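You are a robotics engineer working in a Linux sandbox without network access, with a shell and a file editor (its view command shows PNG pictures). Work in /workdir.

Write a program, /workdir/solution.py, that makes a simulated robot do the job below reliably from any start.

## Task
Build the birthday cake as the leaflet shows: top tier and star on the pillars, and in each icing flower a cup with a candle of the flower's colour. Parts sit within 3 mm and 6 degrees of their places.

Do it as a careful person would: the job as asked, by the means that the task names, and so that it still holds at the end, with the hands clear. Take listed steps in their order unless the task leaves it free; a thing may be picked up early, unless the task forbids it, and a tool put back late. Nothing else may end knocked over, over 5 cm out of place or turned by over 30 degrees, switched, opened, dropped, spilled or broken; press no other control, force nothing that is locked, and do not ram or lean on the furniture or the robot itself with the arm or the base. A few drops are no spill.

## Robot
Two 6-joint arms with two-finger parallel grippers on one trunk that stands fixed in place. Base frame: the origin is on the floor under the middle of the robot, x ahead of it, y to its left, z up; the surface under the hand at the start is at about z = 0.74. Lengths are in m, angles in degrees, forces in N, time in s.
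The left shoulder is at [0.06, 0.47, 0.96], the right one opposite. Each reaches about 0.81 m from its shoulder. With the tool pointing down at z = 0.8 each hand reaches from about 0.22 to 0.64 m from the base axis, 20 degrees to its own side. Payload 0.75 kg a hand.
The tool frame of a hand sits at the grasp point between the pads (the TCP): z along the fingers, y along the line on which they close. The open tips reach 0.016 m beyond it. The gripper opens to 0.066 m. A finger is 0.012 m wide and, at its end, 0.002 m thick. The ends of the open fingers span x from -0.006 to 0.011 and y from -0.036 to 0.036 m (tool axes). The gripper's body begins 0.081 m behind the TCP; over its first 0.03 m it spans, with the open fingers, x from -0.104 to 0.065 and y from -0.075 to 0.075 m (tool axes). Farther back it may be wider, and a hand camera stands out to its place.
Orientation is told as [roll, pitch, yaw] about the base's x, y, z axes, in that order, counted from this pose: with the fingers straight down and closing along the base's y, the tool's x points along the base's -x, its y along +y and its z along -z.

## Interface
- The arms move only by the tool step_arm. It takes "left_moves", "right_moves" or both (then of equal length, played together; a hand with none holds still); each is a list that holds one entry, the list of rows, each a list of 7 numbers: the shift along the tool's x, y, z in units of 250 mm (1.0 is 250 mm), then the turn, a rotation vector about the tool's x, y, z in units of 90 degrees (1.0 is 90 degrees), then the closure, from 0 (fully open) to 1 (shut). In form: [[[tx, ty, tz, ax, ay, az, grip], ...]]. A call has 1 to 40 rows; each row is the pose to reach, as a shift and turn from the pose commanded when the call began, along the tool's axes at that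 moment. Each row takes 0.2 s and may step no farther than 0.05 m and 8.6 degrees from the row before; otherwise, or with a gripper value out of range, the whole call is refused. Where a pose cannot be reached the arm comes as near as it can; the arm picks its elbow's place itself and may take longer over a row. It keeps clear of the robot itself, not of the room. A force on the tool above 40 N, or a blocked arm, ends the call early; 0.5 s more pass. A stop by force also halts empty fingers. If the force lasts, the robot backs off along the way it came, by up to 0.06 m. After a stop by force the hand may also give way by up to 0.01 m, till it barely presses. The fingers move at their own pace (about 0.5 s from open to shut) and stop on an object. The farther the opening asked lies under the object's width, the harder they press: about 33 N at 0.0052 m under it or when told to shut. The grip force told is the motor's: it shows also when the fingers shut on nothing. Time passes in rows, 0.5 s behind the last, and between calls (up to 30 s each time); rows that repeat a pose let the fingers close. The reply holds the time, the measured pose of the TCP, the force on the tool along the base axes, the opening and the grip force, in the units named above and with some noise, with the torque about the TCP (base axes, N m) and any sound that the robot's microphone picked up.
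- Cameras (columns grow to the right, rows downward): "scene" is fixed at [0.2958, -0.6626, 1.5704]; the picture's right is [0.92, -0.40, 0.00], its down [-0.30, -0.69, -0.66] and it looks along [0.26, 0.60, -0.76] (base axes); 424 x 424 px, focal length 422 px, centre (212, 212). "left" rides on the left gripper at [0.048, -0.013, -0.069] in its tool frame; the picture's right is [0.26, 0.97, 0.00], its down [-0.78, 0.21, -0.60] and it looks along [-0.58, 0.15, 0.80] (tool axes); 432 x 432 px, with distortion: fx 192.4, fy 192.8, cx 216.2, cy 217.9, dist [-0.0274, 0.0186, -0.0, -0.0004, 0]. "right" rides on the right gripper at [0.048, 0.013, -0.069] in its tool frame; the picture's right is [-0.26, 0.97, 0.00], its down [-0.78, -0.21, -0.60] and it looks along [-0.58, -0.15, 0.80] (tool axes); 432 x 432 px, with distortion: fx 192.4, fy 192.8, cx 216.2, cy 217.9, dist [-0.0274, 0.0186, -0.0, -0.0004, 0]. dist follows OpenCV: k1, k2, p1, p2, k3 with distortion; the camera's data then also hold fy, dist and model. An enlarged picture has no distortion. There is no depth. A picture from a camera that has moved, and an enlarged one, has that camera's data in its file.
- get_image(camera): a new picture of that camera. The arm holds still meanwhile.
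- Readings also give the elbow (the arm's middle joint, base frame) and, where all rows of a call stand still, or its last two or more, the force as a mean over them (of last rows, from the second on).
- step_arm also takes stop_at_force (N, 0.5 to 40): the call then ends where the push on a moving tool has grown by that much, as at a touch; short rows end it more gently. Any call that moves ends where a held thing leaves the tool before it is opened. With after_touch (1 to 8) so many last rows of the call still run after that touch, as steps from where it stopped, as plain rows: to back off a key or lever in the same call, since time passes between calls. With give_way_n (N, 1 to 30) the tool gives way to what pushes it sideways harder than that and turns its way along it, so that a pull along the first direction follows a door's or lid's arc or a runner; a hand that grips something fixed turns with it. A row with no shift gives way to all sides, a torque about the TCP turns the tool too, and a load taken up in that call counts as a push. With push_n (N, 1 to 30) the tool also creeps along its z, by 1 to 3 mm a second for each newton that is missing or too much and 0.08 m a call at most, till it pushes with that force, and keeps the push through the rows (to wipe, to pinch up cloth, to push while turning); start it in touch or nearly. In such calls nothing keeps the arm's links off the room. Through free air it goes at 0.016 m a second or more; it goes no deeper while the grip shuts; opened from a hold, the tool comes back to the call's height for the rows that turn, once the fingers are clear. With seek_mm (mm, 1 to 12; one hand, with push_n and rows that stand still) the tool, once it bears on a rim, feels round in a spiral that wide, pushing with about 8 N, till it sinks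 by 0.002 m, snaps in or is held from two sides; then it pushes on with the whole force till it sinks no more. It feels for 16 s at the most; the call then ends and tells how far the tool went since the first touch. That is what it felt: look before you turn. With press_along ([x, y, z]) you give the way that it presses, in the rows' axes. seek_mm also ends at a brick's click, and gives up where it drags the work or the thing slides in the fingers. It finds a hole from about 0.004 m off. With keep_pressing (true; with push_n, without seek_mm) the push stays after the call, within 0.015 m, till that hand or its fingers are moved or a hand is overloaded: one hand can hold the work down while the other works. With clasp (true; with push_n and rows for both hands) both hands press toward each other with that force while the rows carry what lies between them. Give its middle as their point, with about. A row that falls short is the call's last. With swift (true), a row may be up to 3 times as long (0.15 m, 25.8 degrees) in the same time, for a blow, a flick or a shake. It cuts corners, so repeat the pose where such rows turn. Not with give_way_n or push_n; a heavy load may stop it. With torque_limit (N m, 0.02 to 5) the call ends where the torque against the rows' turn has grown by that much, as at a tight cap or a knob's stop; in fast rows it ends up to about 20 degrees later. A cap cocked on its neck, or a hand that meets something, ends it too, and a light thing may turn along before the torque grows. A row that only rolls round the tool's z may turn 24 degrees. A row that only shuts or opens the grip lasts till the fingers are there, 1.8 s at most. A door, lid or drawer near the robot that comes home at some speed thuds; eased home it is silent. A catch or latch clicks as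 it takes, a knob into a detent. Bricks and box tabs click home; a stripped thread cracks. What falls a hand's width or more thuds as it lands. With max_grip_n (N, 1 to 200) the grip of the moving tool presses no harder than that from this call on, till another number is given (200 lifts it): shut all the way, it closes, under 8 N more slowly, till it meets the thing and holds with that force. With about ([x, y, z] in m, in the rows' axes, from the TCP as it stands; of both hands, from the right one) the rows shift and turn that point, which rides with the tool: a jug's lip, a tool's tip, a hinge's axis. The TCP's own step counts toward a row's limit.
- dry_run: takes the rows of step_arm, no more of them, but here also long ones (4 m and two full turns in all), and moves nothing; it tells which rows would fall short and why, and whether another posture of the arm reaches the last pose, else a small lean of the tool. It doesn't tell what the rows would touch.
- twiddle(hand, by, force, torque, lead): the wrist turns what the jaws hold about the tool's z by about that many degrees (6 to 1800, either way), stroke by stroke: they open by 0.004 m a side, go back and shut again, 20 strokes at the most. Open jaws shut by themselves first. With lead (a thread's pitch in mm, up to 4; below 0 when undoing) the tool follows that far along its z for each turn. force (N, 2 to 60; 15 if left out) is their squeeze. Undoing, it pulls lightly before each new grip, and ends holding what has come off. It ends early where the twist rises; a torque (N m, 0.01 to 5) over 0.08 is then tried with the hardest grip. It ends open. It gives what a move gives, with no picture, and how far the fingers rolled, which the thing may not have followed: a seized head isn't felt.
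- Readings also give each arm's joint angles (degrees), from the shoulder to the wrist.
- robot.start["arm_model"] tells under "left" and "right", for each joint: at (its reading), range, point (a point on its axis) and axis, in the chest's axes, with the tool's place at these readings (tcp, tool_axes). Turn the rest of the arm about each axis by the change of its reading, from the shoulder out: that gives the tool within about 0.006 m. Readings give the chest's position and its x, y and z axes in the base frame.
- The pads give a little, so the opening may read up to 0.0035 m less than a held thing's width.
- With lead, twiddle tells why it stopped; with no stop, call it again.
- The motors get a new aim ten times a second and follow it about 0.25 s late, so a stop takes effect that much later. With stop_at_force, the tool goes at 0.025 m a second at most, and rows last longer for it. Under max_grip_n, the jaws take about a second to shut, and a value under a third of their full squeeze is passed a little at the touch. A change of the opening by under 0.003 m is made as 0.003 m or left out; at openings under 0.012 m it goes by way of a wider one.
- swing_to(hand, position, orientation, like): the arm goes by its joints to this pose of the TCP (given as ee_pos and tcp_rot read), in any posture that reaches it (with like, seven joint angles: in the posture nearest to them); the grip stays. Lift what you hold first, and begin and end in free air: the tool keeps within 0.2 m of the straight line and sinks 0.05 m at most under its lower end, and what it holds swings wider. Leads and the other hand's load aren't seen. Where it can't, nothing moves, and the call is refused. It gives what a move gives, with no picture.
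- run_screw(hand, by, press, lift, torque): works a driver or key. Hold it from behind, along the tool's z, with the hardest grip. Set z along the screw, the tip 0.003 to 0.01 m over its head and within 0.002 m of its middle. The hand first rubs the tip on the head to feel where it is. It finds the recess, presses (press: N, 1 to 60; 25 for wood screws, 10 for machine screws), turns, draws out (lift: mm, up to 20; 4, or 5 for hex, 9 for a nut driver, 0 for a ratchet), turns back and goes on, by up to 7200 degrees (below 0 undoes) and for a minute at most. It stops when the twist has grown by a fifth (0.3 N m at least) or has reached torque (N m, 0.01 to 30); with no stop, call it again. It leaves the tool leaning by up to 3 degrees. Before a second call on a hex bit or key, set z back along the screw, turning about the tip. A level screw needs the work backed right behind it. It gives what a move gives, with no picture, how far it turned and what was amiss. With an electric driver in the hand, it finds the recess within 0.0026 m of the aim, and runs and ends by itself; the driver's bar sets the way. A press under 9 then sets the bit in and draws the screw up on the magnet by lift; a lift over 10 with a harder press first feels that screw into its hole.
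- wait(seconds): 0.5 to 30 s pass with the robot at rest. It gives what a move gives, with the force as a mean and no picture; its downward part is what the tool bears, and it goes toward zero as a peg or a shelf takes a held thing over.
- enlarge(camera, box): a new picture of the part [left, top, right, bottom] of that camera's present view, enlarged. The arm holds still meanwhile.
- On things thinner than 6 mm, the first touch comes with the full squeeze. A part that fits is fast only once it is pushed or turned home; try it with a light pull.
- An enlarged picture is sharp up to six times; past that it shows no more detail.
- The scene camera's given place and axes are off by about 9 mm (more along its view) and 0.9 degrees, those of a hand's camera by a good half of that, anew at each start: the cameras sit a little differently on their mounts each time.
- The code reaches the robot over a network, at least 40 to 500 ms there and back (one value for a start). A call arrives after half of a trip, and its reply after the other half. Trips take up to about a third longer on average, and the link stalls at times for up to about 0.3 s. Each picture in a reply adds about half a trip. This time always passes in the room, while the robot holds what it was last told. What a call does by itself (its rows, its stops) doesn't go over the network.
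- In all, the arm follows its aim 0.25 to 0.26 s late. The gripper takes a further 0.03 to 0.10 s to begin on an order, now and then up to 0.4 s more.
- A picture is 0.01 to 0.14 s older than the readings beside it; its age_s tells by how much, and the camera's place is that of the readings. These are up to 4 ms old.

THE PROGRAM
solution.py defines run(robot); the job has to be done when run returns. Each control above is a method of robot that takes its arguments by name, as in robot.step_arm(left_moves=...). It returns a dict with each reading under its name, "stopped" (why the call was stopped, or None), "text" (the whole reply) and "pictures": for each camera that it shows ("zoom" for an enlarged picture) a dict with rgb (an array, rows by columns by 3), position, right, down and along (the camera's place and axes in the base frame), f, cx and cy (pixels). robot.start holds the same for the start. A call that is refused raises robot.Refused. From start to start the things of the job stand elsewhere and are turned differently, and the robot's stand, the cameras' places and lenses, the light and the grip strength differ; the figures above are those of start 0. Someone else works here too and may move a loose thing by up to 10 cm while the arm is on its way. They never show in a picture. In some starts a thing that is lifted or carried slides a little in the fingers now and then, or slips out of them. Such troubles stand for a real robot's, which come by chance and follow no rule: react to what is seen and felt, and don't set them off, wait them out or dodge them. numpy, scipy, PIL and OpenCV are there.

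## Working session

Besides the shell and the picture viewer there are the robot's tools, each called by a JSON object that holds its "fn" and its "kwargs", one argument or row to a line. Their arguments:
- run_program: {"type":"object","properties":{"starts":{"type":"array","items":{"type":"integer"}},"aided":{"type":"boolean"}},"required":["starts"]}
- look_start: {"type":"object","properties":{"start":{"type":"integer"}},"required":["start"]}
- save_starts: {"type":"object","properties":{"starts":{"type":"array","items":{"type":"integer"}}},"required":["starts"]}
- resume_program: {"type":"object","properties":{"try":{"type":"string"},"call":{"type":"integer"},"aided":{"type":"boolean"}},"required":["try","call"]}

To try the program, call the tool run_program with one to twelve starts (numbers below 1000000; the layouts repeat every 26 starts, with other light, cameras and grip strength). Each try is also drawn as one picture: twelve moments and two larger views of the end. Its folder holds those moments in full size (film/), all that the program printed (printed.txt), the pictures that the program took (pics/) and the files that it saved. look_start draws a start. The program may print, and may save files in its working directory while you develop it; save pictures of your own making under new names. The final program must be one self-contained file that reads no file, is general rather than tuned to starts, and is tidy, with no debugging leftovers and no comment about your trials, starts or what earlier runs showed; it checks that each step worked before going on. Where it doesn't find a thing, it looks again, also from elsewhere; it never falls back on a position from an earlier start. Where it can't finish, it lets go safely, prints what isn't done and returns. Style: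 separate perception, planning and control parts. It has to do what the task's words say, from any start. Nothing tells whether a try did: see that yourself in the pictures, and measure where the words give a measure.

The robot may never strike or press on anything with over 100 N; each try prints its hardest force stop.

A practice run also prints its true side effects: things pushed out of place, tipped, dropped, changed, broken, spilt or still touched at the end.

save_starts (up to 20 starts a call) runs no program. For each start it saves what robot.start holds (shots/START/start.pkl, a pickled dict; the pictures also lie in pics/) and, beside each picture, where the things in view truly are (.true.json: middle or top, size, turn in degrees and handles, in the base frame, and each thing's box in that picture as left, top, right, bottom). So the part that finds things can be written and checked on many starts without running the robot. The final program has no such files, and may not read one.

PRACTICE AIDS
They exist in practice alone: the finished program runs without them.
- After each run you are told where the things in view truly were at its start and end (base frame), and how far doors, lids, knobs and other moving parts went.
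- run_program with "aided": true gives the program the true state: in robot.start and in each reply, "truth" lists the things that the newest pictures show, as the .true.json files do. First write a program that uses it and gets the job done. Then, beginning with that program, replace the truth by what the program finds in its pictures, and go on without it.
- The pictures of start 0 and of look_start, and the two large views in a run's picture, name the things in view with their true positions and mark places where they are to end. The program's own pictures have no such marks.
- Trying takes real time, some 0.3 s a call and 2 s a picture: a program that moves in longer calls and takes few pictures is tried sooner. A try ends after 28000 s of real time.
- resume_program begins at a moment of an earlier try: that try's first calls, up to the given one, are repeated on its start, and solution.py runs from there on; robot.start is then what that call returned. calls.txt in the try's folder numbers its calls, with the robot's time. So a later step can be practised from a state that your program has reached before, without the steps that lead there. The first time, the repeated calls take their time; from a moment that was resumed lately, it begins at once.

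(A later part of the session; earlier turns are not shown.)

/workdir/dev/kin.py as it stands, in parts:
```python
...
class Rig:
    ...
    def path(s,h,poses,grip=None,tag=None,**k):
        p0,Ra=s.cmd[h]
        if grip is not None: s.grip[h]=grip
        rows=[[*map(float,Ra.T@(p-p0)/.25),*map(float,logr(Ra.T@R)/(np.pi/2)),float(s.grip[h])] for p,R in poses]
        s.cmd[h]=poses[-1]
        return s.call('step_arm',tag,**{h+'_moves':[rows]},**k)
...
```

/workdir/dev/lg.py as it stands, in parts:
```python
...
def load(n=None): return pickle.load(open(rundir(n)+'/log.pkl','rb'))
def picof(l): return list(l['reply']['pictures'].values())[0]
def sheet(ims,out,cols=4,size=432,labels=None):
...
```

View /workdir/pics/caketop.png

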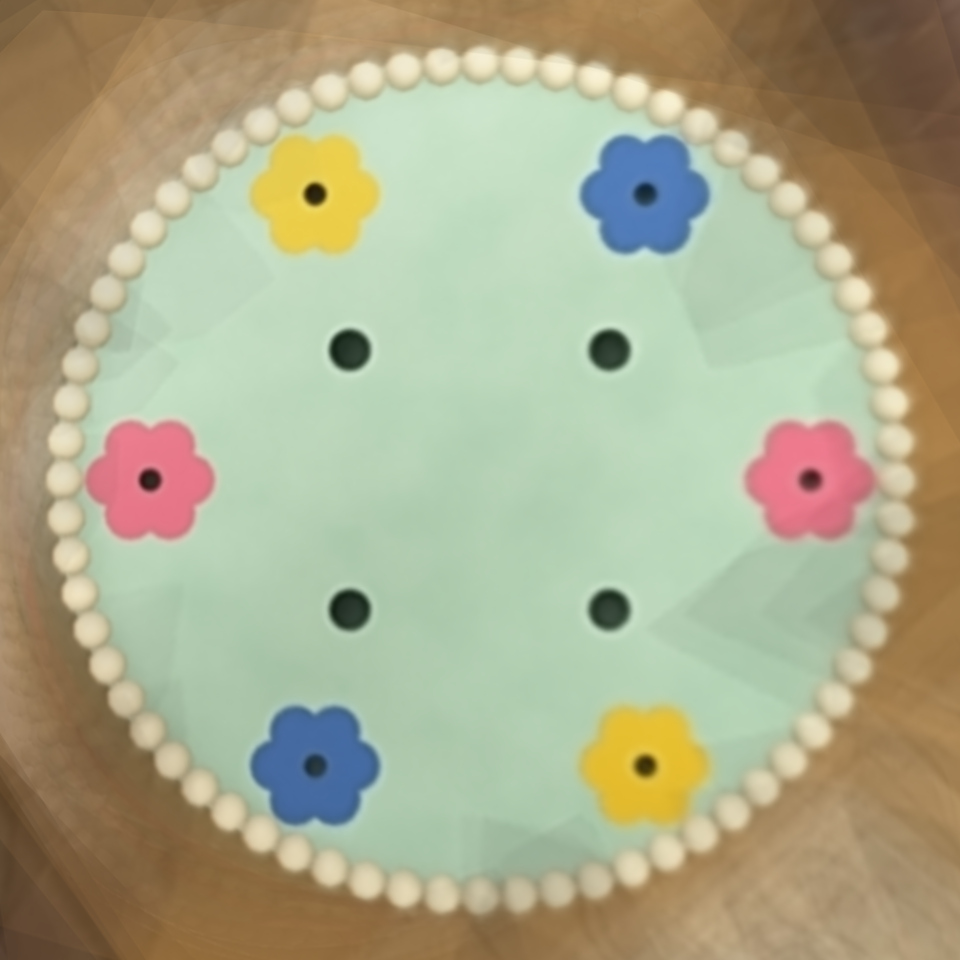

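```bash
mkdir -p /workdir/src; cd /workdir/src; cat > a_geometry.py <<'E'
"""Builds the birthday cake of the leaflet with two arms and their hand cameras.

Sections: geometry, models of the things, perception, planning, control, the job.
Lengths are in metres and angles in radians; a pose is a 4 x 4 matrix.
"""
import itertools

import cv2
import numpy as np
from scipy.optimize import least_squares
from scipy.spatial.transform import Rotation

MM = 1e-3
DEG = np.pi / 180
X, Y, Z = np.eye(3)
HANDS = ("left", "right")


class Trouble(Exception):
    """A step did not work; the caller may try it another way."""


# ======================================================================================
# Geometry
# ======================================================================================

def make_pose(rotation=np.eye(3), position=(0.0, 0.0, 0.0)):
    rotation, position = np.asarray(rotation), np.asarray(position)
    pose = np.zeros(np.broadcast_shapes(rotation.shape[:-2], position.shape[:-1]) + (4, 4))
    pose[..., :3, :3], pose[..., :3, 3], pose[..., 3, 3] = rotation, position, 1.0
    return pose


def shift(offset):
    return make_pose(position=offset)


def turn(axis, angle):
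    """The pose turned by an angle (or by each of many) about a unit axis."""
    angle = np.asarray(angle, float)[..., None, None]
    cross = np.cross(np.eye(3), axis)
    return make_pose(np.eye(3) + np.sin(angle) * cross + (1 - np.cos(angle)) * (cross @ cross))


def twist(six):
    """The pose given by a shift and a rotation vector."""
    return make_pose(Rotation.from_rotvec(six[..., 3:]).as_matrix(), six[..., :3])


def inverse(pose):
    back = np.swapaxes(pose[..., :3, :3], -1, -2)
    return make_pose(back, -(back @ pose[..., :3, 3:])[..., 0])


def apply(pose, points):
    """Points of a pose's frame in the outer frame; many poses give one set each."""
    points = np.asarray(points, float)
    if points.ndim == 1:
        return pose[..., :3, :3] @ points + pose[..., :3, 3]
    return points @ np.swapaxes(pose[..., :3, :3], -1, -2) + pose[..., None, :3, 3]


def difference(pose, base):
    """Shift and rotation vector, in the outer axes, that lead from base to pose."""
    spin = pose[..., :3, :3] @ np.swapaxes(base[..., :3, :3], -1, -2)
    return np.concatenate([pose[..., :3, 3] - base[..., :3, 3],
                           Rotation.from_matrix(spin).as_rotvec()], -1)


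def nudged(pose, six, pivot=None):
    """The pose shifted, and turned about a pivot (its origin if none), in the outer axes."""
    pivot = pose[:3, 3] if pivot is None else pivot
    return shift(pivot) @ twist(np.asarray(six, float)) @ shift(-pivot) @ pose


def planar(x, y, z, yaw):
    return shift(np.stack(np.broadcast_arrays(x, y, z), -1)) @ turn(Z, yaw)


def yaw_of(pose):
    return np.arctan2(pose[..., 1, 0], pose[..., 0, 0])


def bearing(vector):
    return np.arctan2(vector[..., 1], vector[..., 0])


def wrap(angle, period=2 * np.pi):
    return (angle + period / 2) % period - period / 2


def length(vector):
    return np.linalg.norm(vector, axis=-1)


def unit(vector):
    return vector / np.maximum(length(vector), 1e-12)[..., None]


def lean_of(pose):
    """Angle between a pose's z axis and the vertical."""
    return np.arccos(np.clip(pose[..., 2, 2], -1, 1))


def combinations(*ranges):
    """Every combination of the given values, as one flat array for each."""
    return [a.ravel() for a in np.meshgrid(*ranges, indexing="ij")]


TOOL_DOWN = make_pose(np.diag([-1.0, 1.0, -1.0]))


def tool_attitude(heading, tilt, spin=0.0):
    """The tool pointing down, tilted towards a heading, then spun about its own axis."""
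    return turn(Z, heading) @ turn(Y, -np.asarray(tilt)) @ TOOL_DOWN @ turn(Z, spin)


class Kinematics:
    """One arm: its nominal chain, and the errors by which the true arm differs from it."""

    UPPER_ARM = np.array([0.05955, 0.0, 0.3])
    FOREARM, WRIST_TO_TCP = 0.3, 0.1998
    LOW = np.array([-170, -95, 20, -150, 12, -170]) * DEG
    HIGH = np.array([170, 66, 170, 150, 122, 170]) * DEG
    # Expected size of the errors: joint offsets, pose of the arm's base, pose of the camera.
    SPREAD = np.r_[[2 * DEG] * 6, [3 * MM] * 3, [0.4 * DEG] * 3, [3.5 * MM] * 3, [0.5 * DEG] * 3]

    def __init__(self, hand):
        side = 1 if hand == "left" else -1
        self.signs = np.array([-side, 1, 1, -side, 1, -side])
        self.shoulder = np.array([0.06, 0.47 * side, 0.96])
        axes = [[0.2555 * side, -0.7756, -0.5773], [0.9668, 0.2048 * side, 0.1527 * side],
                [0.0, -0.5971, 0.8021]]
        self.mount = make_pose(Rotation.from_matrix(axes).as_matrix(),
                               [0.0476, -0.0128 * side, -0.068])
        self.errors = np.zeros(18)

    def links(self, q):
        """Nominal elbow point, wrist point and tool pose at joint readings q."""
        q = np.moveaxis(np.asarray(q), -1, 0)
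        elbow = shift(self.shoulder) @ turn(Z, q[0]) @ turn(Y, q[1]) @ shift(self.UPPER_ARM)
        wrist = elbow @ turn(Y, q[2]) @ shift(self.FOREARM * Z)
        tool = wrist @ turn(Z, q[3]) @ turn(Y, q[4]) @ turn(Z, q[5]) @ shift(self.WRIST_TO_TCP * Z)
        return elbow[..., :3, 3], wrist[..., :3, 3], tool

    def nominal(self, q):
        return self.links(q)[2]

    def nominal_joints(self, tool):
        """Joint readings for nominal tool poses; NaN beyond the arm's length."""
        wrist = apply(tool, -self.WRIST_TO_TCP * Z) - self.shoulder
        upper, offset = length(self.UPPER_ARM), np.arctan2(self.UPPER_ARM[0], self.UPPER_ARM[2])
        cosine = (length(wrist) ** 2 - upper ** 2 - self.FOREARM ** 2) / (2 * upper * self.FOREARM)
        bend = np.arccos(np.where(np.abs(cosine) <= 1, cosine, np.nan))
        pitch = (np.arctan2(length(wrist[..., :2]), wrist[..., 2])
                 - np.arctan2(self.FOREARM * np.sin(bend), upper + self.FOREARM * np.cos(bend)))
        rest = turn(Y, -pitch - bend) @ turn(Z, -bearing(wrist)) @ tool
        return np.stack([bearing(wrist), pitch - offset, bend + offset, bearing(rest[..., :3, 2]),
                         lean_of(rest), np.arctan2(rest[..., 2, 1], -rest[..., 2, 0])], -1)

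    def base(self):
        return shift(self.shoulder) @ twist(self.errors[6:12]) @ shift(-self.shoulder)

    def tool(self, q):
        """True tool pose at joint readings q."""
        return self.base() @ self.nominal(q + self.errors[:6])

    def eye(self):
        """True pose of the camera in the tool frame."""
        return self.mount @ twist(self.errors[12:])

    def joints(self, tool):
        """Joint readings that give true tool poses; NaN outside the working ranges."""
        q = self.nominal_joints(inverse(self.base()) @ tool) - self.errors[:6]
        return np.where(((q >= self.LOW) & (q <= self.HIGH)).all(-1, keepdims=True), q, np.nan)

    def read(self, angles, tool):
        """Joints from a reading: the told angles, sharpened by the told pose of the tool."""
        q = np.radians(np.array(angles)[[0, 1, 3, 4, 5, 6]]) * self.signs
        around = self.nominal(q + np.vstack([np.zeros(6), np.eye(6) * 1e-5]))
        scale = np.repeat([1 / 0.08e-3, 1 / 0.6e-3], 3)
        system = np.vstack([(difference(around[1:], around[0]) / 1e-5 * scale).T, np.eye(6) / 0.6e-3])
        wanted = np.r_[difference(tool, around[0]) * scale, np.zeros(6)]
        return q + np.linalg.lstsq(system, wanted, rcond=None)[0]
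E
cat > b_models.py <<'E'


# ======================================================================================
# Models of the things (dimensions are written in millimetres)
# ======================================================================================

TABLE_Z, BOARD_TOP, CAKE_TOP = 0.74, 0.76, 0.822
FOIL_RADIUS, FOIL_TOP = 0.105, 0.752
FLOWER_COLOURS = ("pink", "blue", "yellow") * 2
FLOWERS = apply(turn(Z, np.arange(6) * 60 * DEG), 66 * MM * X)
PILLAR_HOLES = np.array([[26, 26, 0], [-26, 26, 0], [-26, -26, 0], [26, -26, 0]]) * MM


class Section:
    """Signed distance to a plane polygon, from a table."""

    def __init__(self, polygon):
        self.cell = max(0.1 * MM, np.ptp(polygon, axis=0).max() / 700)
        self.low, self.high = polygon.min(0) - 15 * MM, polygon.max(0) + 15 * MM
        mask = np.zeros(((self.high - self.low) / self.cell).astype(int)[::-1] + 2, np.uint8)
        cv2.fillPoly(mask, [np.rint((polygon - self.low) / self.cell).astype(np.int32)], 1)
        outside, inside = (cv2.distanceTransform(m, cv2.DIST_L2, 5) for m in (1 - mask, mask))
        self.table = (outside - np.maximum(inside - 1, 0)) * self.cell

    def __call__(self, a, b):
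        a_in, b_in = np.clip(a, self.low[0], self.high[0]), np.clip(b, self.low[1], self.high[1])
        cells = [((v - low) / self.cell + 0.5).astype(int) for v, low in zip((a_in, b_in), self.low)]
        return self.table[cells[1], cells[0]] + np.hypot(a - a_in, b - b_in)


def sampled(curve, spacing):
    """Evenly spaced points of a polyline, with its direction at each."""
    run = np.r_[0, np.cumsum(length(np.diff(curve, axis=0)))]
    count = max(1, int(round(run[-1] / spacing)))
    at = (np.arange(count) + 0.5) * run[-1] / count
    piece = np.searchsorted(run, at) - 1
    along = unit(curve[piece + 1] - curve[piece])
    return curve[piece] + along * (at - run[piece])[:, None], along


def circle(radius, centre=(0.0, 0.0, 0.0)):
    return apply(turn(Z, np.linspace(0, 2 * np.pi, 73)), radius * X) + centre


def rosette(lobes, distance, radius, phase=0.0):
    """Closed outline of a ring of overlapping discs."""
    angle = np.linspace(0, 2 * np.pi, lobes * 12 + 1)
    off = wrap(angle, 2 * np.pi / lobes)
    reach = distance * np.cos(off) + np.sqrt(radius ** 2 - (distance * np.sin(off)) ** 2)
    return apply(turn(Z, angle + phase), X) * reach[:, None]


class Lathe:
    """A solid of revolution about z. Profile rows: radius, height, and 1 where an edge shows."""

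    def __init__(self, profile):
        self.profile = np.array(profile, float)[:, :2] * MM
        self.curves = [circle(r, z * Z) for (r, z), row in zip(self.profile, profile) if row[2]]
        self.section = Section(np.vstack([self.profile, self.profile[::-1] * [-1, 1]]))
        self.corners = np.array([[s * r, s * r, z] for r, z in self.profile for s in (-1, 1)])

    def distance(self, points):
        return self.section(np.hypot(points[..., 0], points[..., 1]), points[..., 2])

    def outlines(self, eye):
        """The lines along which the curved faces turn away from an eye."""
        lines = []
        for (r0, z0), (r1, z1) in zip(self.profile, self.profile[1:]):
            if z1 - z0 > 1.5 * MM:
                cosine = (r0 + (r1 - r0) * (eye[2] - z0) / (z1 - z0)) / (length(eye[:2]) + 1e-9)
                if abs(cosine) < 0.9:
                    for angle in bearing(eye) + np.arccos(cosine) * np.array([-1, 1]):
                        out = np.array([np.cos(angle), np.sin(angle), 0])
                        lines.append(np.array([r0 * out + z0 * Z, r1 * out + z1 * Z]))
        return lines


class Prism:
    """A polygon in the xy plane of a frame, drawn out along its z from low to high."""

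    def __init__(self, polygon, low, high, frame=np.eye(4)):
        polygon, self.low, self.high = np.array(polygon, float) * MM, low * MM, high * MM
        self.section, self.inward = Section(polygon), inverse(frame)
        ring = np.c_[np.vstack([polygon, polygon[:1]]), np.zeros(len(polygon) + 1)]
        faces = [apply(frame, ring + z * Z) for z in (self.low, self.high)]
        self.curves = faces + ([np.array(p) for p in zip(*faces)][1:] if len(polygon) < 12 else [])
        self.corners = np.vstack(faces)

    def distance(self, points):
        p = apply(self.inward, points)
        across = self.section(p[..., 0], p[..., 1])
        along = np.maximum(self.low - p[..., 2], p[..., 2] - self.high)
        return (np.hypot(np.maximum(across, 0), np.maximum(along, 0))
                + np.minimum(np.maximum(across, along), 0))

    def outlines(self, eye):
        return []


class Shape:
    """Solids that make up a thing, and the curves that show on it as edges in a picture."""

    def __init__(self, solids, spacing, marks=(), marks_only=False):
        self.solids, self.spacing, self.marks_only = solids, spacing * MM, marks_only
        curves = list(marks) + [c for s in solids for c in s.curves if not marks_only]
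        self.fixed_edges = [sampled(c, self.spacing) for c in curves]
        corners = np.vstack([s.corners for s in solids])
        self.low, self.high = corners.min(0), corners.max(0)
        self.centre, self.radius = (self.low + self.high) / 2, length(self.high - self.low) / 2

    def distance(self, points):
        return np.min([s.distance(points) for s in self.solids], axis=0)

    def edges(self, eye):
        """Points on the edges and their directions, for an eye given in the shape's frame."""
        lines = [] if self.marks_only else [l for s in self.solids for l in s.outlines(eye)]
        edges = self.fixed_edges + [sampled(l, self.spacing / 1.5) for l in lines]
        return np.vstack([e[0] for e in edges]), np.vstack([e[1] for e in edges])


UPRIGHT = turn(X, np.pi / 2)    # a prism's polygon in the xz plane

# A part's origin is the point of its axis that comes to lie on the surface that bears it.
CAKE = Shape(
    [Lathe([(0, -82, 0), (105, -82, 0), (105, -70, 0), (92, -70, 0), (92, -35, 0), (87, -33, 0),
            (87, 4, 0), (81, 4, 0), (79, 0, 0), (0, 0, 0)])], 2.0,
    [rosette(6, 7.4 * MM, 5.5 * MM) + f for f in FLOWERS] + [circle(2.3 * MM, f) for f in FLOWERS]
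    + [circle(4.2 * MM, h) for h in PILLAR_HOLES], marks_only=True)
PILLAR = Shape([Lathe([
    (0, -35, 0), (1.5, -35, 0), (3.8, -29, 0), (3.8, 0, 0), (10, 0, 1), (10, 3, 1), (7, 6, 1),
    (7, 45, 0), (9, 48, 1), (9, 51, 1), (3.5, 51, 1), (3.5, 54.5, 0), (2, 58, 1), (0, 58, 0)])], 1.5)
CUP = Shape([Lathe([
    (0, -15, 0), (0.7, -15, 0), (2, -10, 0), (2, 0, 0), (7, 0, 1), (7, 12, 0), (8, 14, 0), (8, 15, 1),
    (6, 15, 1), (3.4, 11, 1), (3.4, 2, 0), (0, 2, 0)])], 1.0)
CANDLE = Shape([Lathe([
    (0, 0, 0), (3, 0, 1), (3, 51, 0), (1, 55, 1), (0.5, 55, 0), (0.5, 60, 0), (0, 60, 0)])], 1.2)
PLATE = Shape(
    [Prism(rosette(16, 37, 12)[:-1, :2], 0, 4),
     Lathe([(0, 4, 0), (6, 4, 1), (6, 25, 0), (4, 29, 1), (0, 29, 0)])], 2.0,
    [circle(4.5 * MM, h + 4 * MM * Z) for h in PILLAR_HOLES])
TIER = Shape([Lathe([
    (0, 0, 0), (29, 0, 1), (29, 4, 1), (29, 16, 1), (29, 45, 1), (2.5, 45, 1), (2.5, 30, 0), (0, 30, 0)])], 2.0)
STAR = Shape(
    [Prism([(r * np.sin(k * np.pi / 5), 27.5 + r * np.cos(k * np.pi / 5))
            for k, r in enumerate([20, 8.7] * 5)], -2.5, 2.5, UPRIGHT),
     Lathe([(0, -15, 0), (1, -15, 0), (2, -11, 0), (2, 19, 0), (0, 19, 0)])], 1.2)
BOARD = Shape([Prism([(-110, -140), (110, -140), (110, 140), (-110, 140)], -20, 0)], 5.0)
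LEAFLET = Shape([Prism([(-96.5, 0), (96.5, 0), (0, 265)], -210, 210, UPRIGHT)], 8.0)


class Finger:
    """A tapered finger in the tool frame, with its pad in the plane y = 0 and its back at +y."""

    HEIGHTS = np.array([-71, -45, -30, -20, 0, 16]) * MM
    X_LOW = np.array([-23, -27, -20, -15.5, -6.5, 0]) * MM
    X_HIGH = np.array([23, 29, 21, 18.5, 12.5, 8.5]) * MM
    THICKNESS = np.array([32, 28, 22, 17.5, 8, 2]) * MM
    curves = ()
    corners = np.array([[-27, 0, -71], [29, 32, 16]]) * MM

    def limits(self, z):
        return [np.interp(z, self.HEIGHTS, v) for v in (self.X_LOW, self.X_HIGH, self.THICKNESS)]

    def distance(self, points):
        x, y, z = np.moveaxis(points, -1, 0)
        low, high, thickness = self.limits(z)
        return np.max([low - x, x - high, -y, y - thickness,
                       z - self.HEIGHTS[-1], self.HEIGHTS[0] - z], axis=0)

    def surface(self):
        heights = np.r_[16:-9:-3, -13:-72:-5] * MM
        return np.array([[x, y, z] for z, low, high, thickness in zip(heights, *self.limits(heights))
                         for x in np.linspace(low, high, 4 if z > -0.02 else 7)
                         for y in (0, thickness)])


FINGER = Shape([Finger()], 1.0)


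class Thing:
    """Something in the room: a shape at a pose."""

    def __init__(self, name, shape, pose):
        self.name, self.shape, self.pose = name, shape, pose

    @property
    def centre(self):
        return apply(self.pose, self.shape.centre)


def clearance(things, points, limit=0.03):
    """Distance from each point to the nearest of the things, up to a limit; negative inside."""
    flat = points.reshape(-1, 3)
    nearest = np.full(len(flat), limit)
    low, high = flat.min(0, initial=np.inf) - limit, flat.max(0, initial=-np.inf) + limit
    for thing in things:
        centre, radius = thing.centre, thing.shape.radius
        if (centre + radius < low).any() or (centre - radius > high).any():
            continue
        near = np.flatnonzero(np.abs(flat[:, 2] - centre[2]) < radius + limit)
        near = near[np.abs(flat[near, 1] - centre[1]) < radius + limit]
        near = near[np.abs(flat[near, 0] - centre[0]) < radius + limit]
        if len(near):
            local = apply(np.linalg.inv(thing.pose), flat[near])
            nearest[near] = np.minimum(nearest[near], thing.shape.distance(local))
    return nearest.reshape(points.shape[:-1])
E
cat > c_fitting.py <<'E'


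# ======================================================================================
# Perception: pictures, and fitting models to their edges
# ======================================================================================

class View:
    """A picture with the true pose of its camera."""

    def __init__(self, picture, pose, station=None):
        self.rgb, self.pose, self.station = picture["rgb"], pose, station
        self.focal = np.array([picture["f"], picture.get("fy", picture["f"])])
        self.middle = np.array([picture["cx"], picture["cy"]]) - 0.5
        self.distortion = np.asarray(picture.get("dist", np.zeros(5)), float)
        self.size = np.array(self.rgb.shape[1::-1])
        self.smooth = cv2.GaussianBlur(self.rgb.astype(np.float32), (0, 0), 0.9)

    @property
    def eye(self):
        return self.pose[:3, 3]

    def project(self, points):
        local = (points - self.eye) @ self.pose[:3, :3]
        flat = local[..., :2] / np.maximum(local[..., 2:], 1e-3)
        square = np.minimum((flat ** 2).sum(-1, keepdims=True), 3.0)
        bent = 1 + self.distortion[0] * square + self.distortion[1] * square ** 2
        return flat * bent * self.focal + self.middle

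    def slopes(self, points):
        """Change of the pixel of each point with its position (2 x 3 for each)."""
        local = (points - self.eye) @ self.pose[:3, :3]
        right, down, along = self.pose[:3, :3].T
        depth = np.maximum(local[:, 2:], 1e-3)
        rows = [right - along * local[:, :1] / depth, down - along * local[:, 1:2] / depth]
        return np.stack(rows, 1) * self.focal[0] / depth[:, None]

    def scale(self, point):
        """Pixels to the metre at a point."""
        return self.focal[0] / max((point - self.eye) @ self.pose[:3, 2], 1e-2)

    def contains(self, pixels, margin=2):
        return ((pixels >= margin) & (pixels <= self.size - 1 - margin)).all(-1)

    def lookup(self, image, pixels):
        """Values of an image at pixels (rows x columns x 2); zero outside."""
        pixels = np.clip(pixels, -9, 9999).astype(np.float32)
        return cv2.remap(image, pixels[..., 0], pixels[..., 1], cv2.INTER_LINEAR)

    def edge_field(self):
        """Thin edges of the picture, each as its strength times (cos, sin) of twice its normal."""
        light = self.smooth.mean(2, keepdims=True) + 12
        gx, gy = (contrast(cv2.Sobel(self.smooth, cv2.CV_32F, dx, 1 - dx, scale=1 / 8), light)
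                  for dx in (1, 0))
        doubled = np.dstack([(gx * gx - gy * gy).sum(2), 2 * (gx * gy).sum(2)])
        steepness, normal = np.sqrt(length(doubled)), bearing(doubled) / 2
        step = np.dstack([np.cos(normal), np.sin(normal)])
        grid = np.dstack(np.meshgrid(*map(np.arange, self.size)))
        ahead, behind = (self.lookup(steepness, grid + s * step) for s in (1, -1))
        crest = (steepness >= ahead) & (steepness > behind)
        return (unit(doubled) * (crest * edge_strength(steepness))[..., None]).astype(np.float32)


def contrast(change, light):
    """A change of colour relative to the light there; hue counts more than brightness."""
    grey = change.mean(-1, keepdims=True)
    return (2.5 * change - 1.9 * grey) / light


def edge_strength(steepness):
    return steepness ** 2 / (steepness ** 2 + 0.03 ** 2)


RAY_STEPS = np.geomspace(0.7 * MM, 0.16, 44)


def visible_edges(thing, view, scenery):
    """Edge points of a thing that a view should show, with their pixels and normals there."""
    points, along = thing.shape.edges(apply(inverse(thing.pose), view.eye))
    points, along = apply(thing.pose, points), along @ thing.pose[:3, :3].T
    pixels = view.project(points)
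    keep = view.contains(pixels) & (points[:, 2] > TABLE_Z - 2 * MM)
    points, along, pixels = points[keep], along[keep], pixels[keep]
    steps = np.minimum(RAY_STEPS, 0.8 * length(view.eye - points)[:, None])
    rays = points[:, None] + unit(view.eye - points)[:, None] * steps[..., None]
    keep = clearance([thing], rays, 0.0).min(1) > -0.15 * MM
    others = [t for t in scenery if t is not thing]
    keep[keep] = clearance(others, rays[keep], 0.0).min(1) > -0.6 * MM
    points, along, pixels = points[keep], along[keep], pixels[keep]
    slopes = view.slopes(points)
    direction = (slopes @ along[..., None])[..., 0]
    weights = np.clip(length(direction) * length(view.eye - points) / view.focal[0], 0, 1)
    normals = unit(direction)[:, ::-1] * [1, -1]
    return points, pixels, normals, slopes, weights


def edges_across(view, pixels, normals, reach):
    """Offsets and strengths of the picture's edges along the normal through each pixel."""
    offsets = np.arange(-reach - 2, reach + 3)
    line = pixels[:, None] + normals[:, None] * offsets[:, None]
    side = 1.2 * (normals[:, ::-1] * [1, -1])[:, None]
    colours = sum(view.lookup(view.smooth, line + s * side) for s in (-1, 0, 1)) / 3
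    light = cv2.blur(colours.mean(2), (5, 1), borderType=cv2.BORDER_REPLICATE)[:, 1:-1] + 12
    change = length(contrast(colours[:, 2:] - colours[:, :-2], 2.0))
    before, here, after = change[:, :-2], change[:, 1:-1], change[:, 2:]
    crest = (here >= before) & (here > after) & view.contains(line[:, 2:-2], 4)
    fine = (after - before) / np.maximum(2 * (2 * here - before - after), 1e-6)
    return offsets[2:-2] + fine * crest, crest * edge_strength(here / light[:, 1:-1])


class Guess:
    """A thing whose pose is to be fitted, and how far it may plausibly lie from that pose."""

    def __init__(self, thing, position, angle, axes=np.eye(3), pivot=None):
        self.thing, self.expected = thing, thing.pose.copy()
        self.pivot = thing.shape.centre if pivot is None else apply(inverse(thing.pose), pivot)
        spread = np.r_[np.broadcast_to(position, 3) * MM, np.broadcast_to(angle, 3) * DEG]
        frame = np.kron(np.eye(2), axes)
        self.stiffness = frame @ np.diag(spread ** -2.0) @ frame.T
        self.score, self.seen, self.information = 0.0, 0, np.zeros((6, 6))

    def departure(self):
        at = shift(self.pivot)
        return difference(self.thing.pose @ at, self.expected @ at)


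def refine(guesses, views, scenery, tolerance=1.5 * MM, drift=0.05 * DEG):
    """Moves the guessed things until their edges lie on the edges of the pictures.

    The camera of each station may turn by about the drift. A guess then holds the share of
    its visible edge points that were met (score), their number (seen) and what they tell.
    """
    stations = list({view.station: None for view in views})
    first, size = 6 * len(guesses), 6 * len(guesses) + 3 * len(stations)
    given, turned = [view.pose for view in views], np.zeros((len(stations), 3))
    for width in tolerance * np.array([1.0, 0.6, 0.35, 0.15, 0.0]):
        blocks = []
        for (g, guess), view in itertools.product(enumerate(guesses), views):
            points, pixels, normals, slopes, weights = visible_edges(guess.thing, view, scenery)
            if len(points) < 5:
                continue
            scale = view.scale(points.mean(0))
            finest = max(0.7, 0.15 * MM * scale)
            spread = max(width * scale, finest)
            offsets, strengths = edges_across(view, pixels, normals, int(2.5 * spread) + 2)
            push = (normals[:, None] @ slopes)[:, 0]
            rows = np.zeros((len(points), size))
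            pivot = apply(guess.thing.pose, guess.pivot)
            rows[:, 6 * g:6 * g + 6] = np.c_[push, np.cross(points - pivot, push)]
            s = first + 3 * stations.index(view.station)
            rows[:, s:s + 3] = -np.cross(points - view.eye, push)
            blocks.append((g, rows, offsets, strengths, weights, spread, finest))
        prior = np.eye(size) / drift ** 2
        for g, guess in enumerate(guesses):
            prior[6 * g:6 * g + 6, 6 * g:6 * g + 6] = guess.stiffness
        away = np.concatenate([guess.departure() for guess in guesses] + [turned.ravel()])
        step = np.zeros(size)
        for _ in range(5):
            system, wanted, tally = np.zeros((size, size)), np.zeros(size), np.zeros((len(guesses), 2))
            for g, rows, offsets, strengths, weights, spread, finest in blocks:
                misses = offsets - (rows @ step)[:, None]
                pulls = strengths * np.exp(-0.5 * (misses / spread) ** 2)
                total = pulls.sum(1) + 1e-9
                trust = weights * total / (total + 0.15) / (2 * finest) ** 2
                system += rows.T @ (rows * trust[:, None])
                wanted += rows.T @ (trust * (pulls * offsets).sum(1) / total)
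                met = (strengths * (np.abs(misses) < 1.6 * finest)).max(1)
                tally[g] += weights @ np.minimum(met / 0.35, 1), weights.sum()
            step = np.linalg.solve(system + prior, wanted - prior @ away)
        turned += step[first:].reshape(-1, 3)
        for g, guess in enumerate(guesses):
            own = slice(6 * g, 6 * g + 6)
            guess.thing.pose = nudged(guess.thing.pose, step[own], apply(guess.thing.pose, guess.pivot))
            guess.score, guess.seen = tally[g, 0] / (tally[g, 1] + 5), tally[g, 1]
            guess.information = system[own, own]
        for view, pose in zip(views, given):
            view.pose = nudged(pose, np.r_[0, 0, 0, turned[stations.index(view.station)]])
    for view, pose in zip(views, given):
        view.pose = pose


def best_matches(shape, poses, offsets, views, scenery, blur, count=3):
    """The poses, each shifted by one of the offsets, whose edges best overlay the pictures."""
    fields = []
    for view in views:
        width = max(1.0, blur * view.scale(apply(poses[0], shape.centre)))
        fields.append(cv2.GaussianBlur(view.edge_field(), (0, 0), width) * width * 2.5)
    found = []
    for pose in poses:
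        votes, total = np.zeros(len(offsets)), 5.0
        for view, field in zip(views, fields):
            _, pixels, normals, slopes, weights = visible_edges(Thing("", shape, pose), view, scenery)
            some = slice(None, None, 1 + len(pixels) // 130)
            if len(pixels):
                moved = pixels[some, None] + np.swapaxes(slopes[some] @ offsets.T, 1, 2)
                angle = 2 * bearing(normals[some])
                facing = np.c_[np.cos(angle), np.sin(angle)]
                overlay = np.minimum((view.lookup(field, moved) * facing[:, None]).sum(2), 0.8)
                votes += weights[some] @ overlay * some.step
                total += weights.sum()
        found.append((votes.max() / total, shift(offsets[votes.argmax()]) @ pose))
    return [pose for _, pose in sorted(found, key=lambda f: -f[0])[:count]]
E
cat > ../dev/lib.py <<'E'
import glob,sys,types,numpy as np,cv2,pickle,time
np.set_printoptions(precision=4,suppress=True,linewidth=200)
def source(): return ''.join(open(f).read() for f in sorted(glob.glob('/workdir/src/[a-z]_*.py')))
S=types.ModuleType('sol'); sys.modules['sol']=S
open('/tmp/sol_src.py','w').write(source())
exec(compile(source(),'/tmp/sol_src.py','exec'),S.__dict__)
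globals().update({k:v for k,v in S.__dict__.items() if not k.startswith('__')})
from lg import load,picof,sheet,plot,rundir
def campose(p): return make_pose(Rotation.from_matrix(np.array([p['right'],p['down'],p['along']]).T).as_matrix(),p['position'])
def overlay(view,things,scenery=(),k=2,col=(0,255,0)):
    im=cv2.resize(view.rgb,None,fx=k,fy=k,interpolation=cv2.INTER_CUBIC)
    for t in things:
        for u in visible_edges(t,view,scenery)[1]: cv2.circle(im,tuple(np.rint(((u+.5)*k-.5)*16).astype(int).tolist()),14,col,-1,cv2.LINE_AA,4)
    return im
E
cat > ../dev/t1.py <<'E'
from lib import *
L=load(6); ims=[]
for h in ('left','right'):
  K=Kinematics(h); n=0
  for l in L:
    if l['tag']!='cake' or l['args']['camera']!=h: continue
    p=picof(l); v=View(p,campose(p)); t=time.time()
    offs=np.c_[(*combinations(np.arange(-30,31,2.),np.arange(-30,31,2.),[0.]),)]*MM
    best=None
    for P in best_matches(CAKE,planar(.394,.02,.822,(62+np.arange(-6,7,3))*DEG),offs,[v],[],2*MM,2):
        g=Guess(Thing('cake',CAKE,P),20,5); refine([g],[v],[],3*MM,1e-6)
        if best is None or g.score>best.score: best=g
    print(round(best.score,2),end=' '); n+=1
    if n in (1,8,23): ims.append(overlay(v,[best.thing]))
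  print(time.time()-t)
sheet(ims,'../pics/o.png',3,600)
E
cd ../dev; python3 t1.py
```

```text
0.98 0.95 0.89 0.98 0.93 0.99 0.92 0.97 0.92 0.98 0.92 0.94 0.96 0.98 0.92 0.95 0.94 0.98 0.87 0.97 0.97 0.97 0.93 0.98 0.95 0.98 0.94 0.96 0.98 0.99 0.9 0.98 0.97 0.95 0.9 0.98 0.97 0.95 0.98 0.97 0.96 0.92 0.91 0.91 0.96 0.12276339530944824
0.98 0.95 0.92 0.98 0.96 0.96 0.98 0.93 0.98 0.98 0.92 0.94 0.97 0.95 0.95 0.98 0.97 0.96 0.99 0.95 0.98 0.98 0.93 0.94 0.98 0.98 0.93 0.98 0.99 0.95 0.96 0.99 0.99 0.99 0.98 0.98 0.97 0.95 0.94 0.97 0.99 0.95 0.95 0.98 0.91 0.12301278114318848
```

View /workdir/pics/o.png

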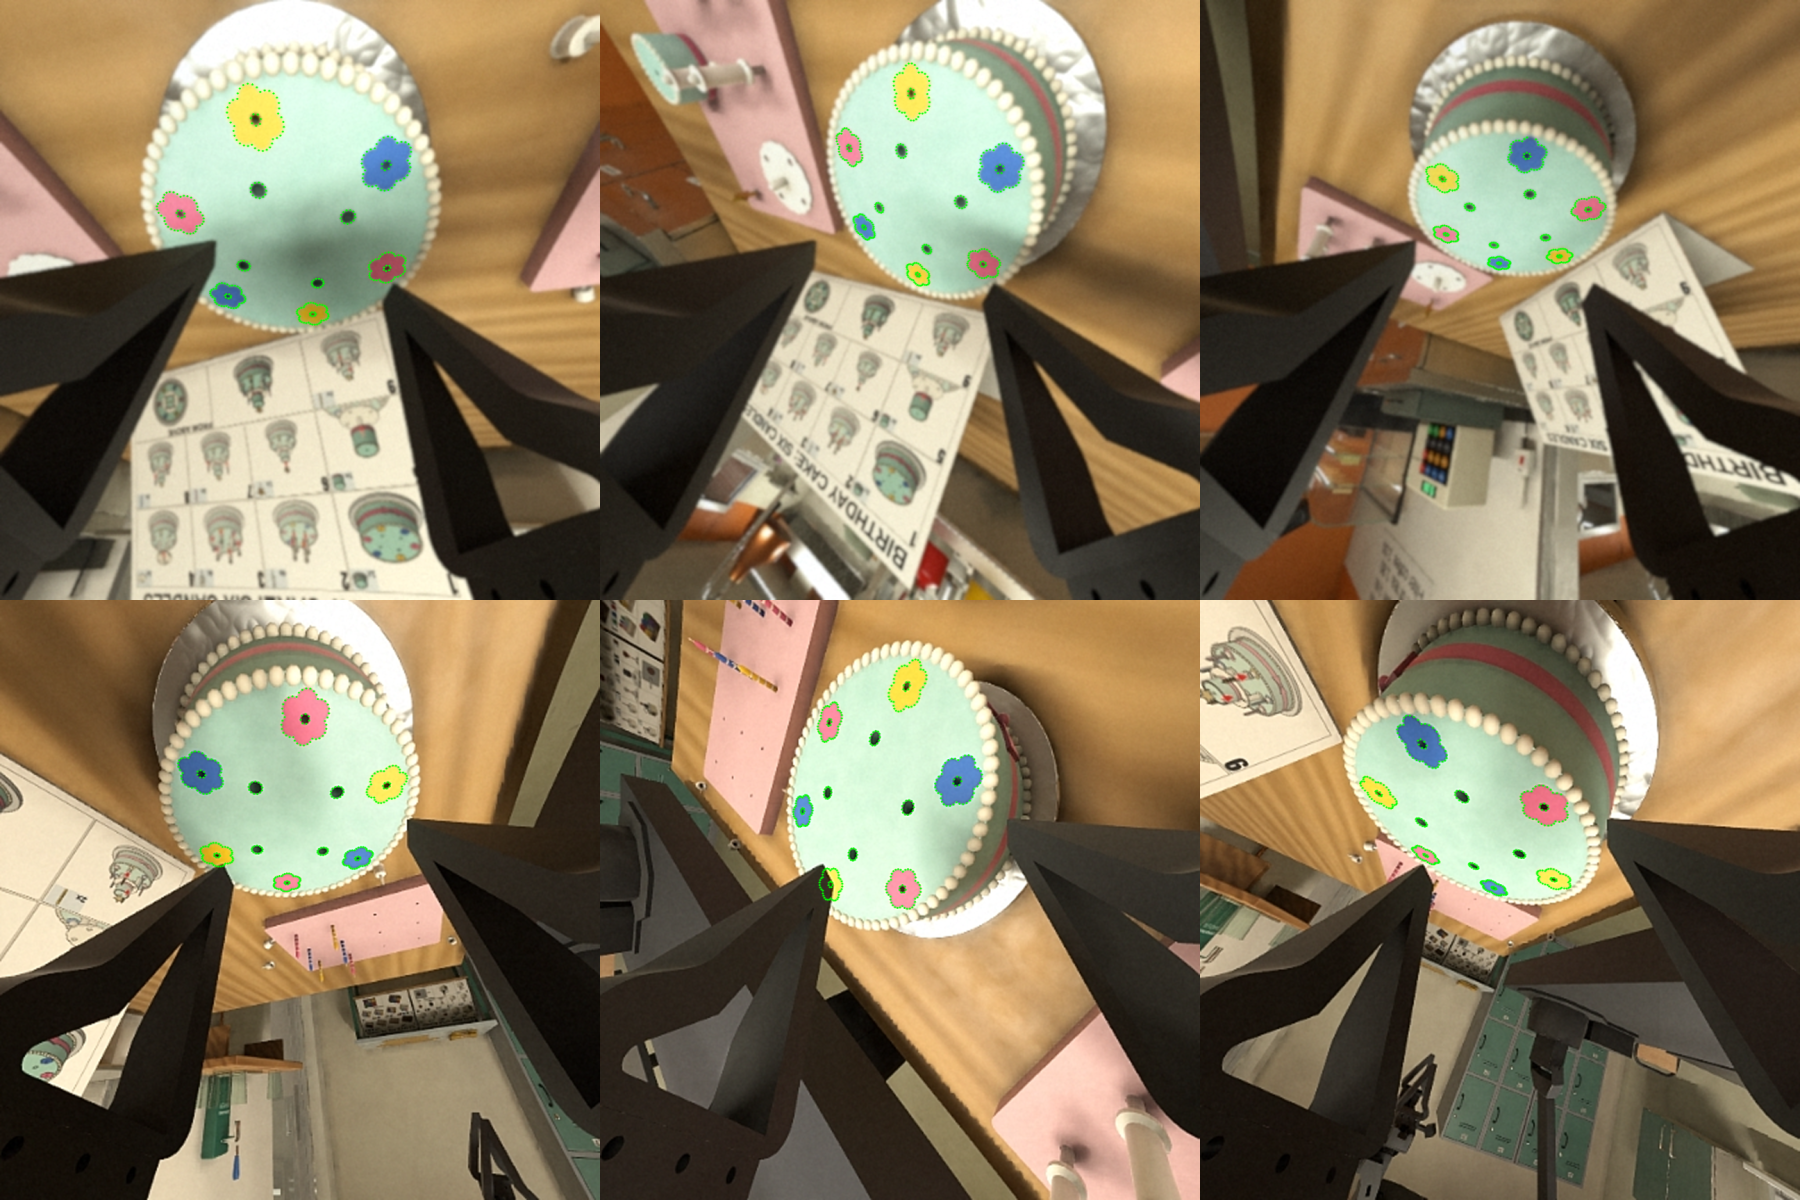

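```bash
cd /workdir/dev; cat > t2.py <<'E'
from lib import *
import os
KS={h:Kinematics(h) for h in HANDS}
if not os.path.exists('sight6.pkl'):
  L=load(6); D=[]
  for h in HANDS:
    for l in L:
      if l['tag']!='cake' or l['args']['camera']!=h: continue
      p=picof(l); v=View(p,campose(p))
      offs=np.c_[(*combinations(np.arange(-30,31,2.),np.arange(-30,31,2.),[0.]),)]*MM
      P=best_matches(CAKE,planar(.394,.02,.822,(62+np.arange(-6,7,3))*DEG),offs,[v],[],2*MM,1)[0]
      g=Guess(Thing('cake',CAKE,P),20,5,pivot=P[:3,3]); refine([g],[v],[],3*MM,1e-6); refine([g],[v],[],1*MM,1e-6)
      q=KS[h].nominal_joints(v.pose@inverse(KS[h].mount))
      D.append((h,q,inverse(v.pose)@g.thing.pose,g.information))
  pickle.dump(D,open('sight6.pkl','wb'))
D=pickle.load(open('sight6.pkl','rb'))
def seen(D,h): 
    d=[x for x in D if x[0]==h]; K=KS[h]
    return K.tool(np.array([x[1] for x in d]))@K.eye()@np.array([x[2] for x in d])
def cal(D):
    floor=np.diag(np.r_[[.1*MM]*3,[.03*DEG]*3]**2)
    W={h:np.array([np.linalg.cholesky(np.linalg.inv(np.linalg.inv(x[3])+floor)).T for x in D if x[0]==h]) for h in HANDS}
    def res(x):
        r=[x[:36]]
        for i,h in enumerate(HANDS):
            KS[h].errors=x[18*i:18*i+18]*Kinematics.SPREAD
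            r.append((W[h]@difference(seen(D,h),planar(x[36],x[37],CAKE_TOP,x[38]))[...,None]).ravel())
        return np.concatenate(r)
    s=least_squares(res,np.r_[np.zeros(36),.394,.02,62*DEG],loss='soft_l1',f_scale=3,x_scale='jac'); res(s.x)
    return planar(s.x[36],s.x[37],CAKE_TOP,s.x[38]),np.std(s.fun[36:])
t=time.time(); C,sd=cal(D); print(time.time()-t,sd,C[:3,3],yaw_of(C)/DEG)
full={h:KS[h].errors.copy() for h in HANDS}
for h in HANDS:
    d=difference(seen(D,h),C); print(h,(d[:,:3]/MM).std(0),(d[:,3:]/DEG).std(0),'\n',(KS[h].errors/Kinematics.SPREAD).round(1))
rng=np.random.default_rng(0)
for n in (6,10,16):
  for rep in range(3):
    sub=[D[i] for i in np.r_[rng.choice(45,n,False),45+rng.choice(45,n,False)]]; C2,sd=cal(sub); out=[]
    for h in HANDS:
        d=difference(seen(D,h),C2); K=KS[h]; F=Kinematics(h); F.errors=full[h]
        q=np.array([x[1] for x in D if x[0]==h]); e=difference(inverse(C2)@K.tool(q),inverse(C)@F.tool(q))
        qf=F.joints(shift([.45,.3*(1 if h=='left' else -1),.78])@tool_attitude(0,20*DEG)); ef=difference(inverse(C2)@K.tool(qf),inverse(C)@F.tool(qf))
        out+=[np.sqrt((d[:,:3]**2).mean(0))/MM,np.sqrt((e[:,:3]**2).mean(0))/MM,ef[:3]/MM]
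    print(n,*[o.round(2) for o in out])
E
python3 t2.py
```

```text
1.8378150463104248 28.24920960766596 [ 0.3481 -0.1582  0.822 ] 30.542130367899578
left [ 5.8558 12.288   3.9453] [2.0577 0.79   0.8647] 
 [-15.7  -0.    0.1  -0.4   0.6   0.4  82.5 -22.7   3.    1.5  -0.3  -0.6  -0.2  -1.7   0.   -0.3  -0.5  -0.2]
right [1.4736 0.8781 0.6777] [0.2137 0.2602 0.1923] 
 [-15.7  -0.3   0.5   0.    0.1  -0.5 -82.5  22.7  -0.3   0.1   0.   -0.6  -1.4   0.8  -0.5  -1.3  -0.5  -0.3]
6 [ 8.99 12.57 13.05] [13.04  6.88 12.62] [-39.54  33.85  26.51] [2.43 2.13 1.47] [1.65 1.28 2.  ] [2.86 0.51 3.11]
6 [11.88 10.16  6.67] [14.83 13.17 24.68] [-106.96   78.14   24.23] [1.73 1.91 1.3 ] [2.3  1.47 2.21] [ 5.38  0.07 -1.21]
6 [12.99 13.83  8.2 ] [ 8.4   9.34 17.84] [ -2.45 -12.88  26.74] [2.94 3.5  1.8 ] [3.59 2.73 6.71] [-2.85  1.88  7.85]
10 [ 8.13 12.11  5.92] [ 7.02  6.12 19.11] [-40.38  38.89  23.18] [1.47 1.65 0.72] [2.1  0.31 2.06] [-2.89  0.31  1.65]
10 [11.18 12.17  5.67] [3.62 3.91 5.54] [-16.78  17.44   7.81] [1.31 1.29 0.79] [0.36 0.52 0.45] [ 0.78 -0.06  0.49]
10 [ 9.06 14.15  3.99] [ 7.39 16.19 17.86] [-39.79   7.91 -26.9 ] [1.39 1.64 0.78] [0.66 0.67 0.83] [ 0.39 -0.2  -1.48]
16 [ 8.53 14.63  6.31] [6.31 7.44 5.16] [-17.1   13.55   0.77] [1.62 1.35 0.76] [1.01 0.99 0.85] [ 0.61 -0.68 -0.68]
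16 [10.12 12.53  4.67] [1.16 1.38 2.42] [-0.05 -6.55 -6.82] [1.31 1.24 0.69] [0.16 0.2  0.11] [ 0.53  0.33 -0.3 ]
16 [ 9.87 12.22  4.65] [0.52 1.28 1.29] [-2.31  2.16 -3.47] [1.33 1.58 0.92] [0.45 1.   1.75] [-0.35  0.15  0.82]
```

```bash
cd /workdir/dev; rm sight6.pkl; sed -i "s|q=KS\[h\].nominal_joints(v.pose@inverse(KS\[h\].mount))|q=KS[h].read(l['state'][h+'_joint angles'],v.pose@inverse(KS[h].mount)); print(round(q[4]/DEG),np.abs(difference(KS[h].nominal(q)@KS[h].mount,v.pose)).max().round(4),end='; ')|" t2.py; python3 t2.py
```

```text
69 0.0009; 96 0.0009; 79 0.0006; 102 0.0017; 61 0.0008; 90 0.002; 49 0.0012; -34 0.0009; 56 0.0008; 105 0.0018; 72 0.0007; 101 0.0015; -79 0.0009; 96 0.0023; 45 0.0009; 27 0.0006; -46 0.0008; 56 0.0025; 45 0.0011; -61 0.0021; -32 0.001; -101 0.0007; -38 0.0007; -81 0.0013; 60 0.0007; 96 0.0018; 86 0.0012; -32 0.0004; 85 0.0007; 86 0.001; 91 0.0041; 88 0.0012; -70 0.0009; 28 0.0002; -72 0.0014; 98 0.0002; -84 0.0009; 46 0.0005; -76 0.001; -85 0.0004; -45 0.0009; 96 0.0008; 70 0.0007; -87 0.0006; 66 0.0012; -59 0.0009; -69 0.0005; -68 0.0011; -81 0.0013; 47 0.0013; 60 0.0008; 86 0.0012; -27 0.0002; -70 0.0005; -65 0.0008; -92 0.0005; -40 0.0022; -59 0.0007; 65 0.0009; 11 0.0022; 53 0.0006; -48 0.0005; 66 0.0003; 32 0.0015; -76 0.0009; 68 0.0009; -77 0.0015; 26 0.0003; 19 0.0017; -88 0.0007; -93 0.0013; 64 0.0013; 95 0.0009; 90 0.0013; 82 0.002; -92 0.0009; -20 0.0012; 82 0.0011; 89 0.001; 42 0.0027; 11 0.001; 87 0.0005; 56 0.0013; 83 0.0017; -33 0.0012; -84 0.0008; 34 0.001; 63 0.0006; -86 0.0009; 20 0.0008; 0.5318894386291504 0.6753580978928084 [0.3885 0.0202 0.822 ] 62.3700882049207
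left [0.2193 0.1995 0.2018] [0.1007 0.1401 0.0638] 
 [ 0.2  0.3 -0.1 -0.4  1.2  0.5  0.   0.3  0.3 -0.6 -0.7  0.  -0.4 -1.  -1.  -0.1  0.   0.2]
right [0.1488 0.1223 0.144 ] [0.0748 0.0682 0.0322] 
 [ 0.1 -0.2  0.3  0.   0.2 -0.6 -0.  -0.3  0.3  0.1  0.2  0.  -1.5  0.6 -0.1 -1.2 -0.3 -0.2]
6 [0.39 0.46 0.26] [0.21 0.26 0.93] [ 0.44 -1.09  1.39] [0.34 0.24 0.21] [0.19 0.31 0.18] [ 0.27 -1.03  0.2 ]
6 [0.28 0.28 0.29] [0.08 0.23 0.16] [0.03 0.17 0.08] [0.19 0.16 0.16] [0.24 0.09 0.18] [-0.36  0.01 -0.05]
6 [0.37 0.45 0.37] [0.3  0.29 0.51] [ 0.25 -0.12 -0.48] [0.24 0.17 0.2 ] [0.09 0.11 0.14] [-0.   -0.31  0.04]
10 [0.29 0.25 0.26] [0.08 0.11 0.06] [-0.11 -0.36  0.03] [0.2  0.19 0.14] [0.15 0.12 0.16] [-0.1   0.02  0.24]
10 [0.24 0.23 0.25] [0.15 0.09 0.12] [ 0.33 -0.5   0.49] [0.17 0.19 0.18] [0.1  0.07 0.08] [-0.01  0.23 -0.05]
10 [0.23 0.26 0.24] [0.25 0.12 0.43] [0.07 0.31 0.06] [0.19 0.15 0.19] [0.19 0.15 0.21] [-0.5   0.42  0.15]
16 [0.23 0.23 0.21] [0.06 0.06 0.21] [ 0.02 -0.21  0.25] [0.15 0.12 0.14] [0.08 0.03 0.06] [ 0.07 -0.04  0.08]
16 [0.21 0.23 0.21] [0.17 0.2  0.02] [-0.1   0.75  0.16] [0.17 0.14 0.15] [0.06 0.05 0.09] [-0.03 -0.1   0.02]
16 [0.26 0.21 0.22] [0.05 0.22 0.11] [-0.22  0.29 -0.03] [0.16 0.14 0.16] [0.04 0.04 0.13] [ 0.19 -0.08 -0.22]
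```

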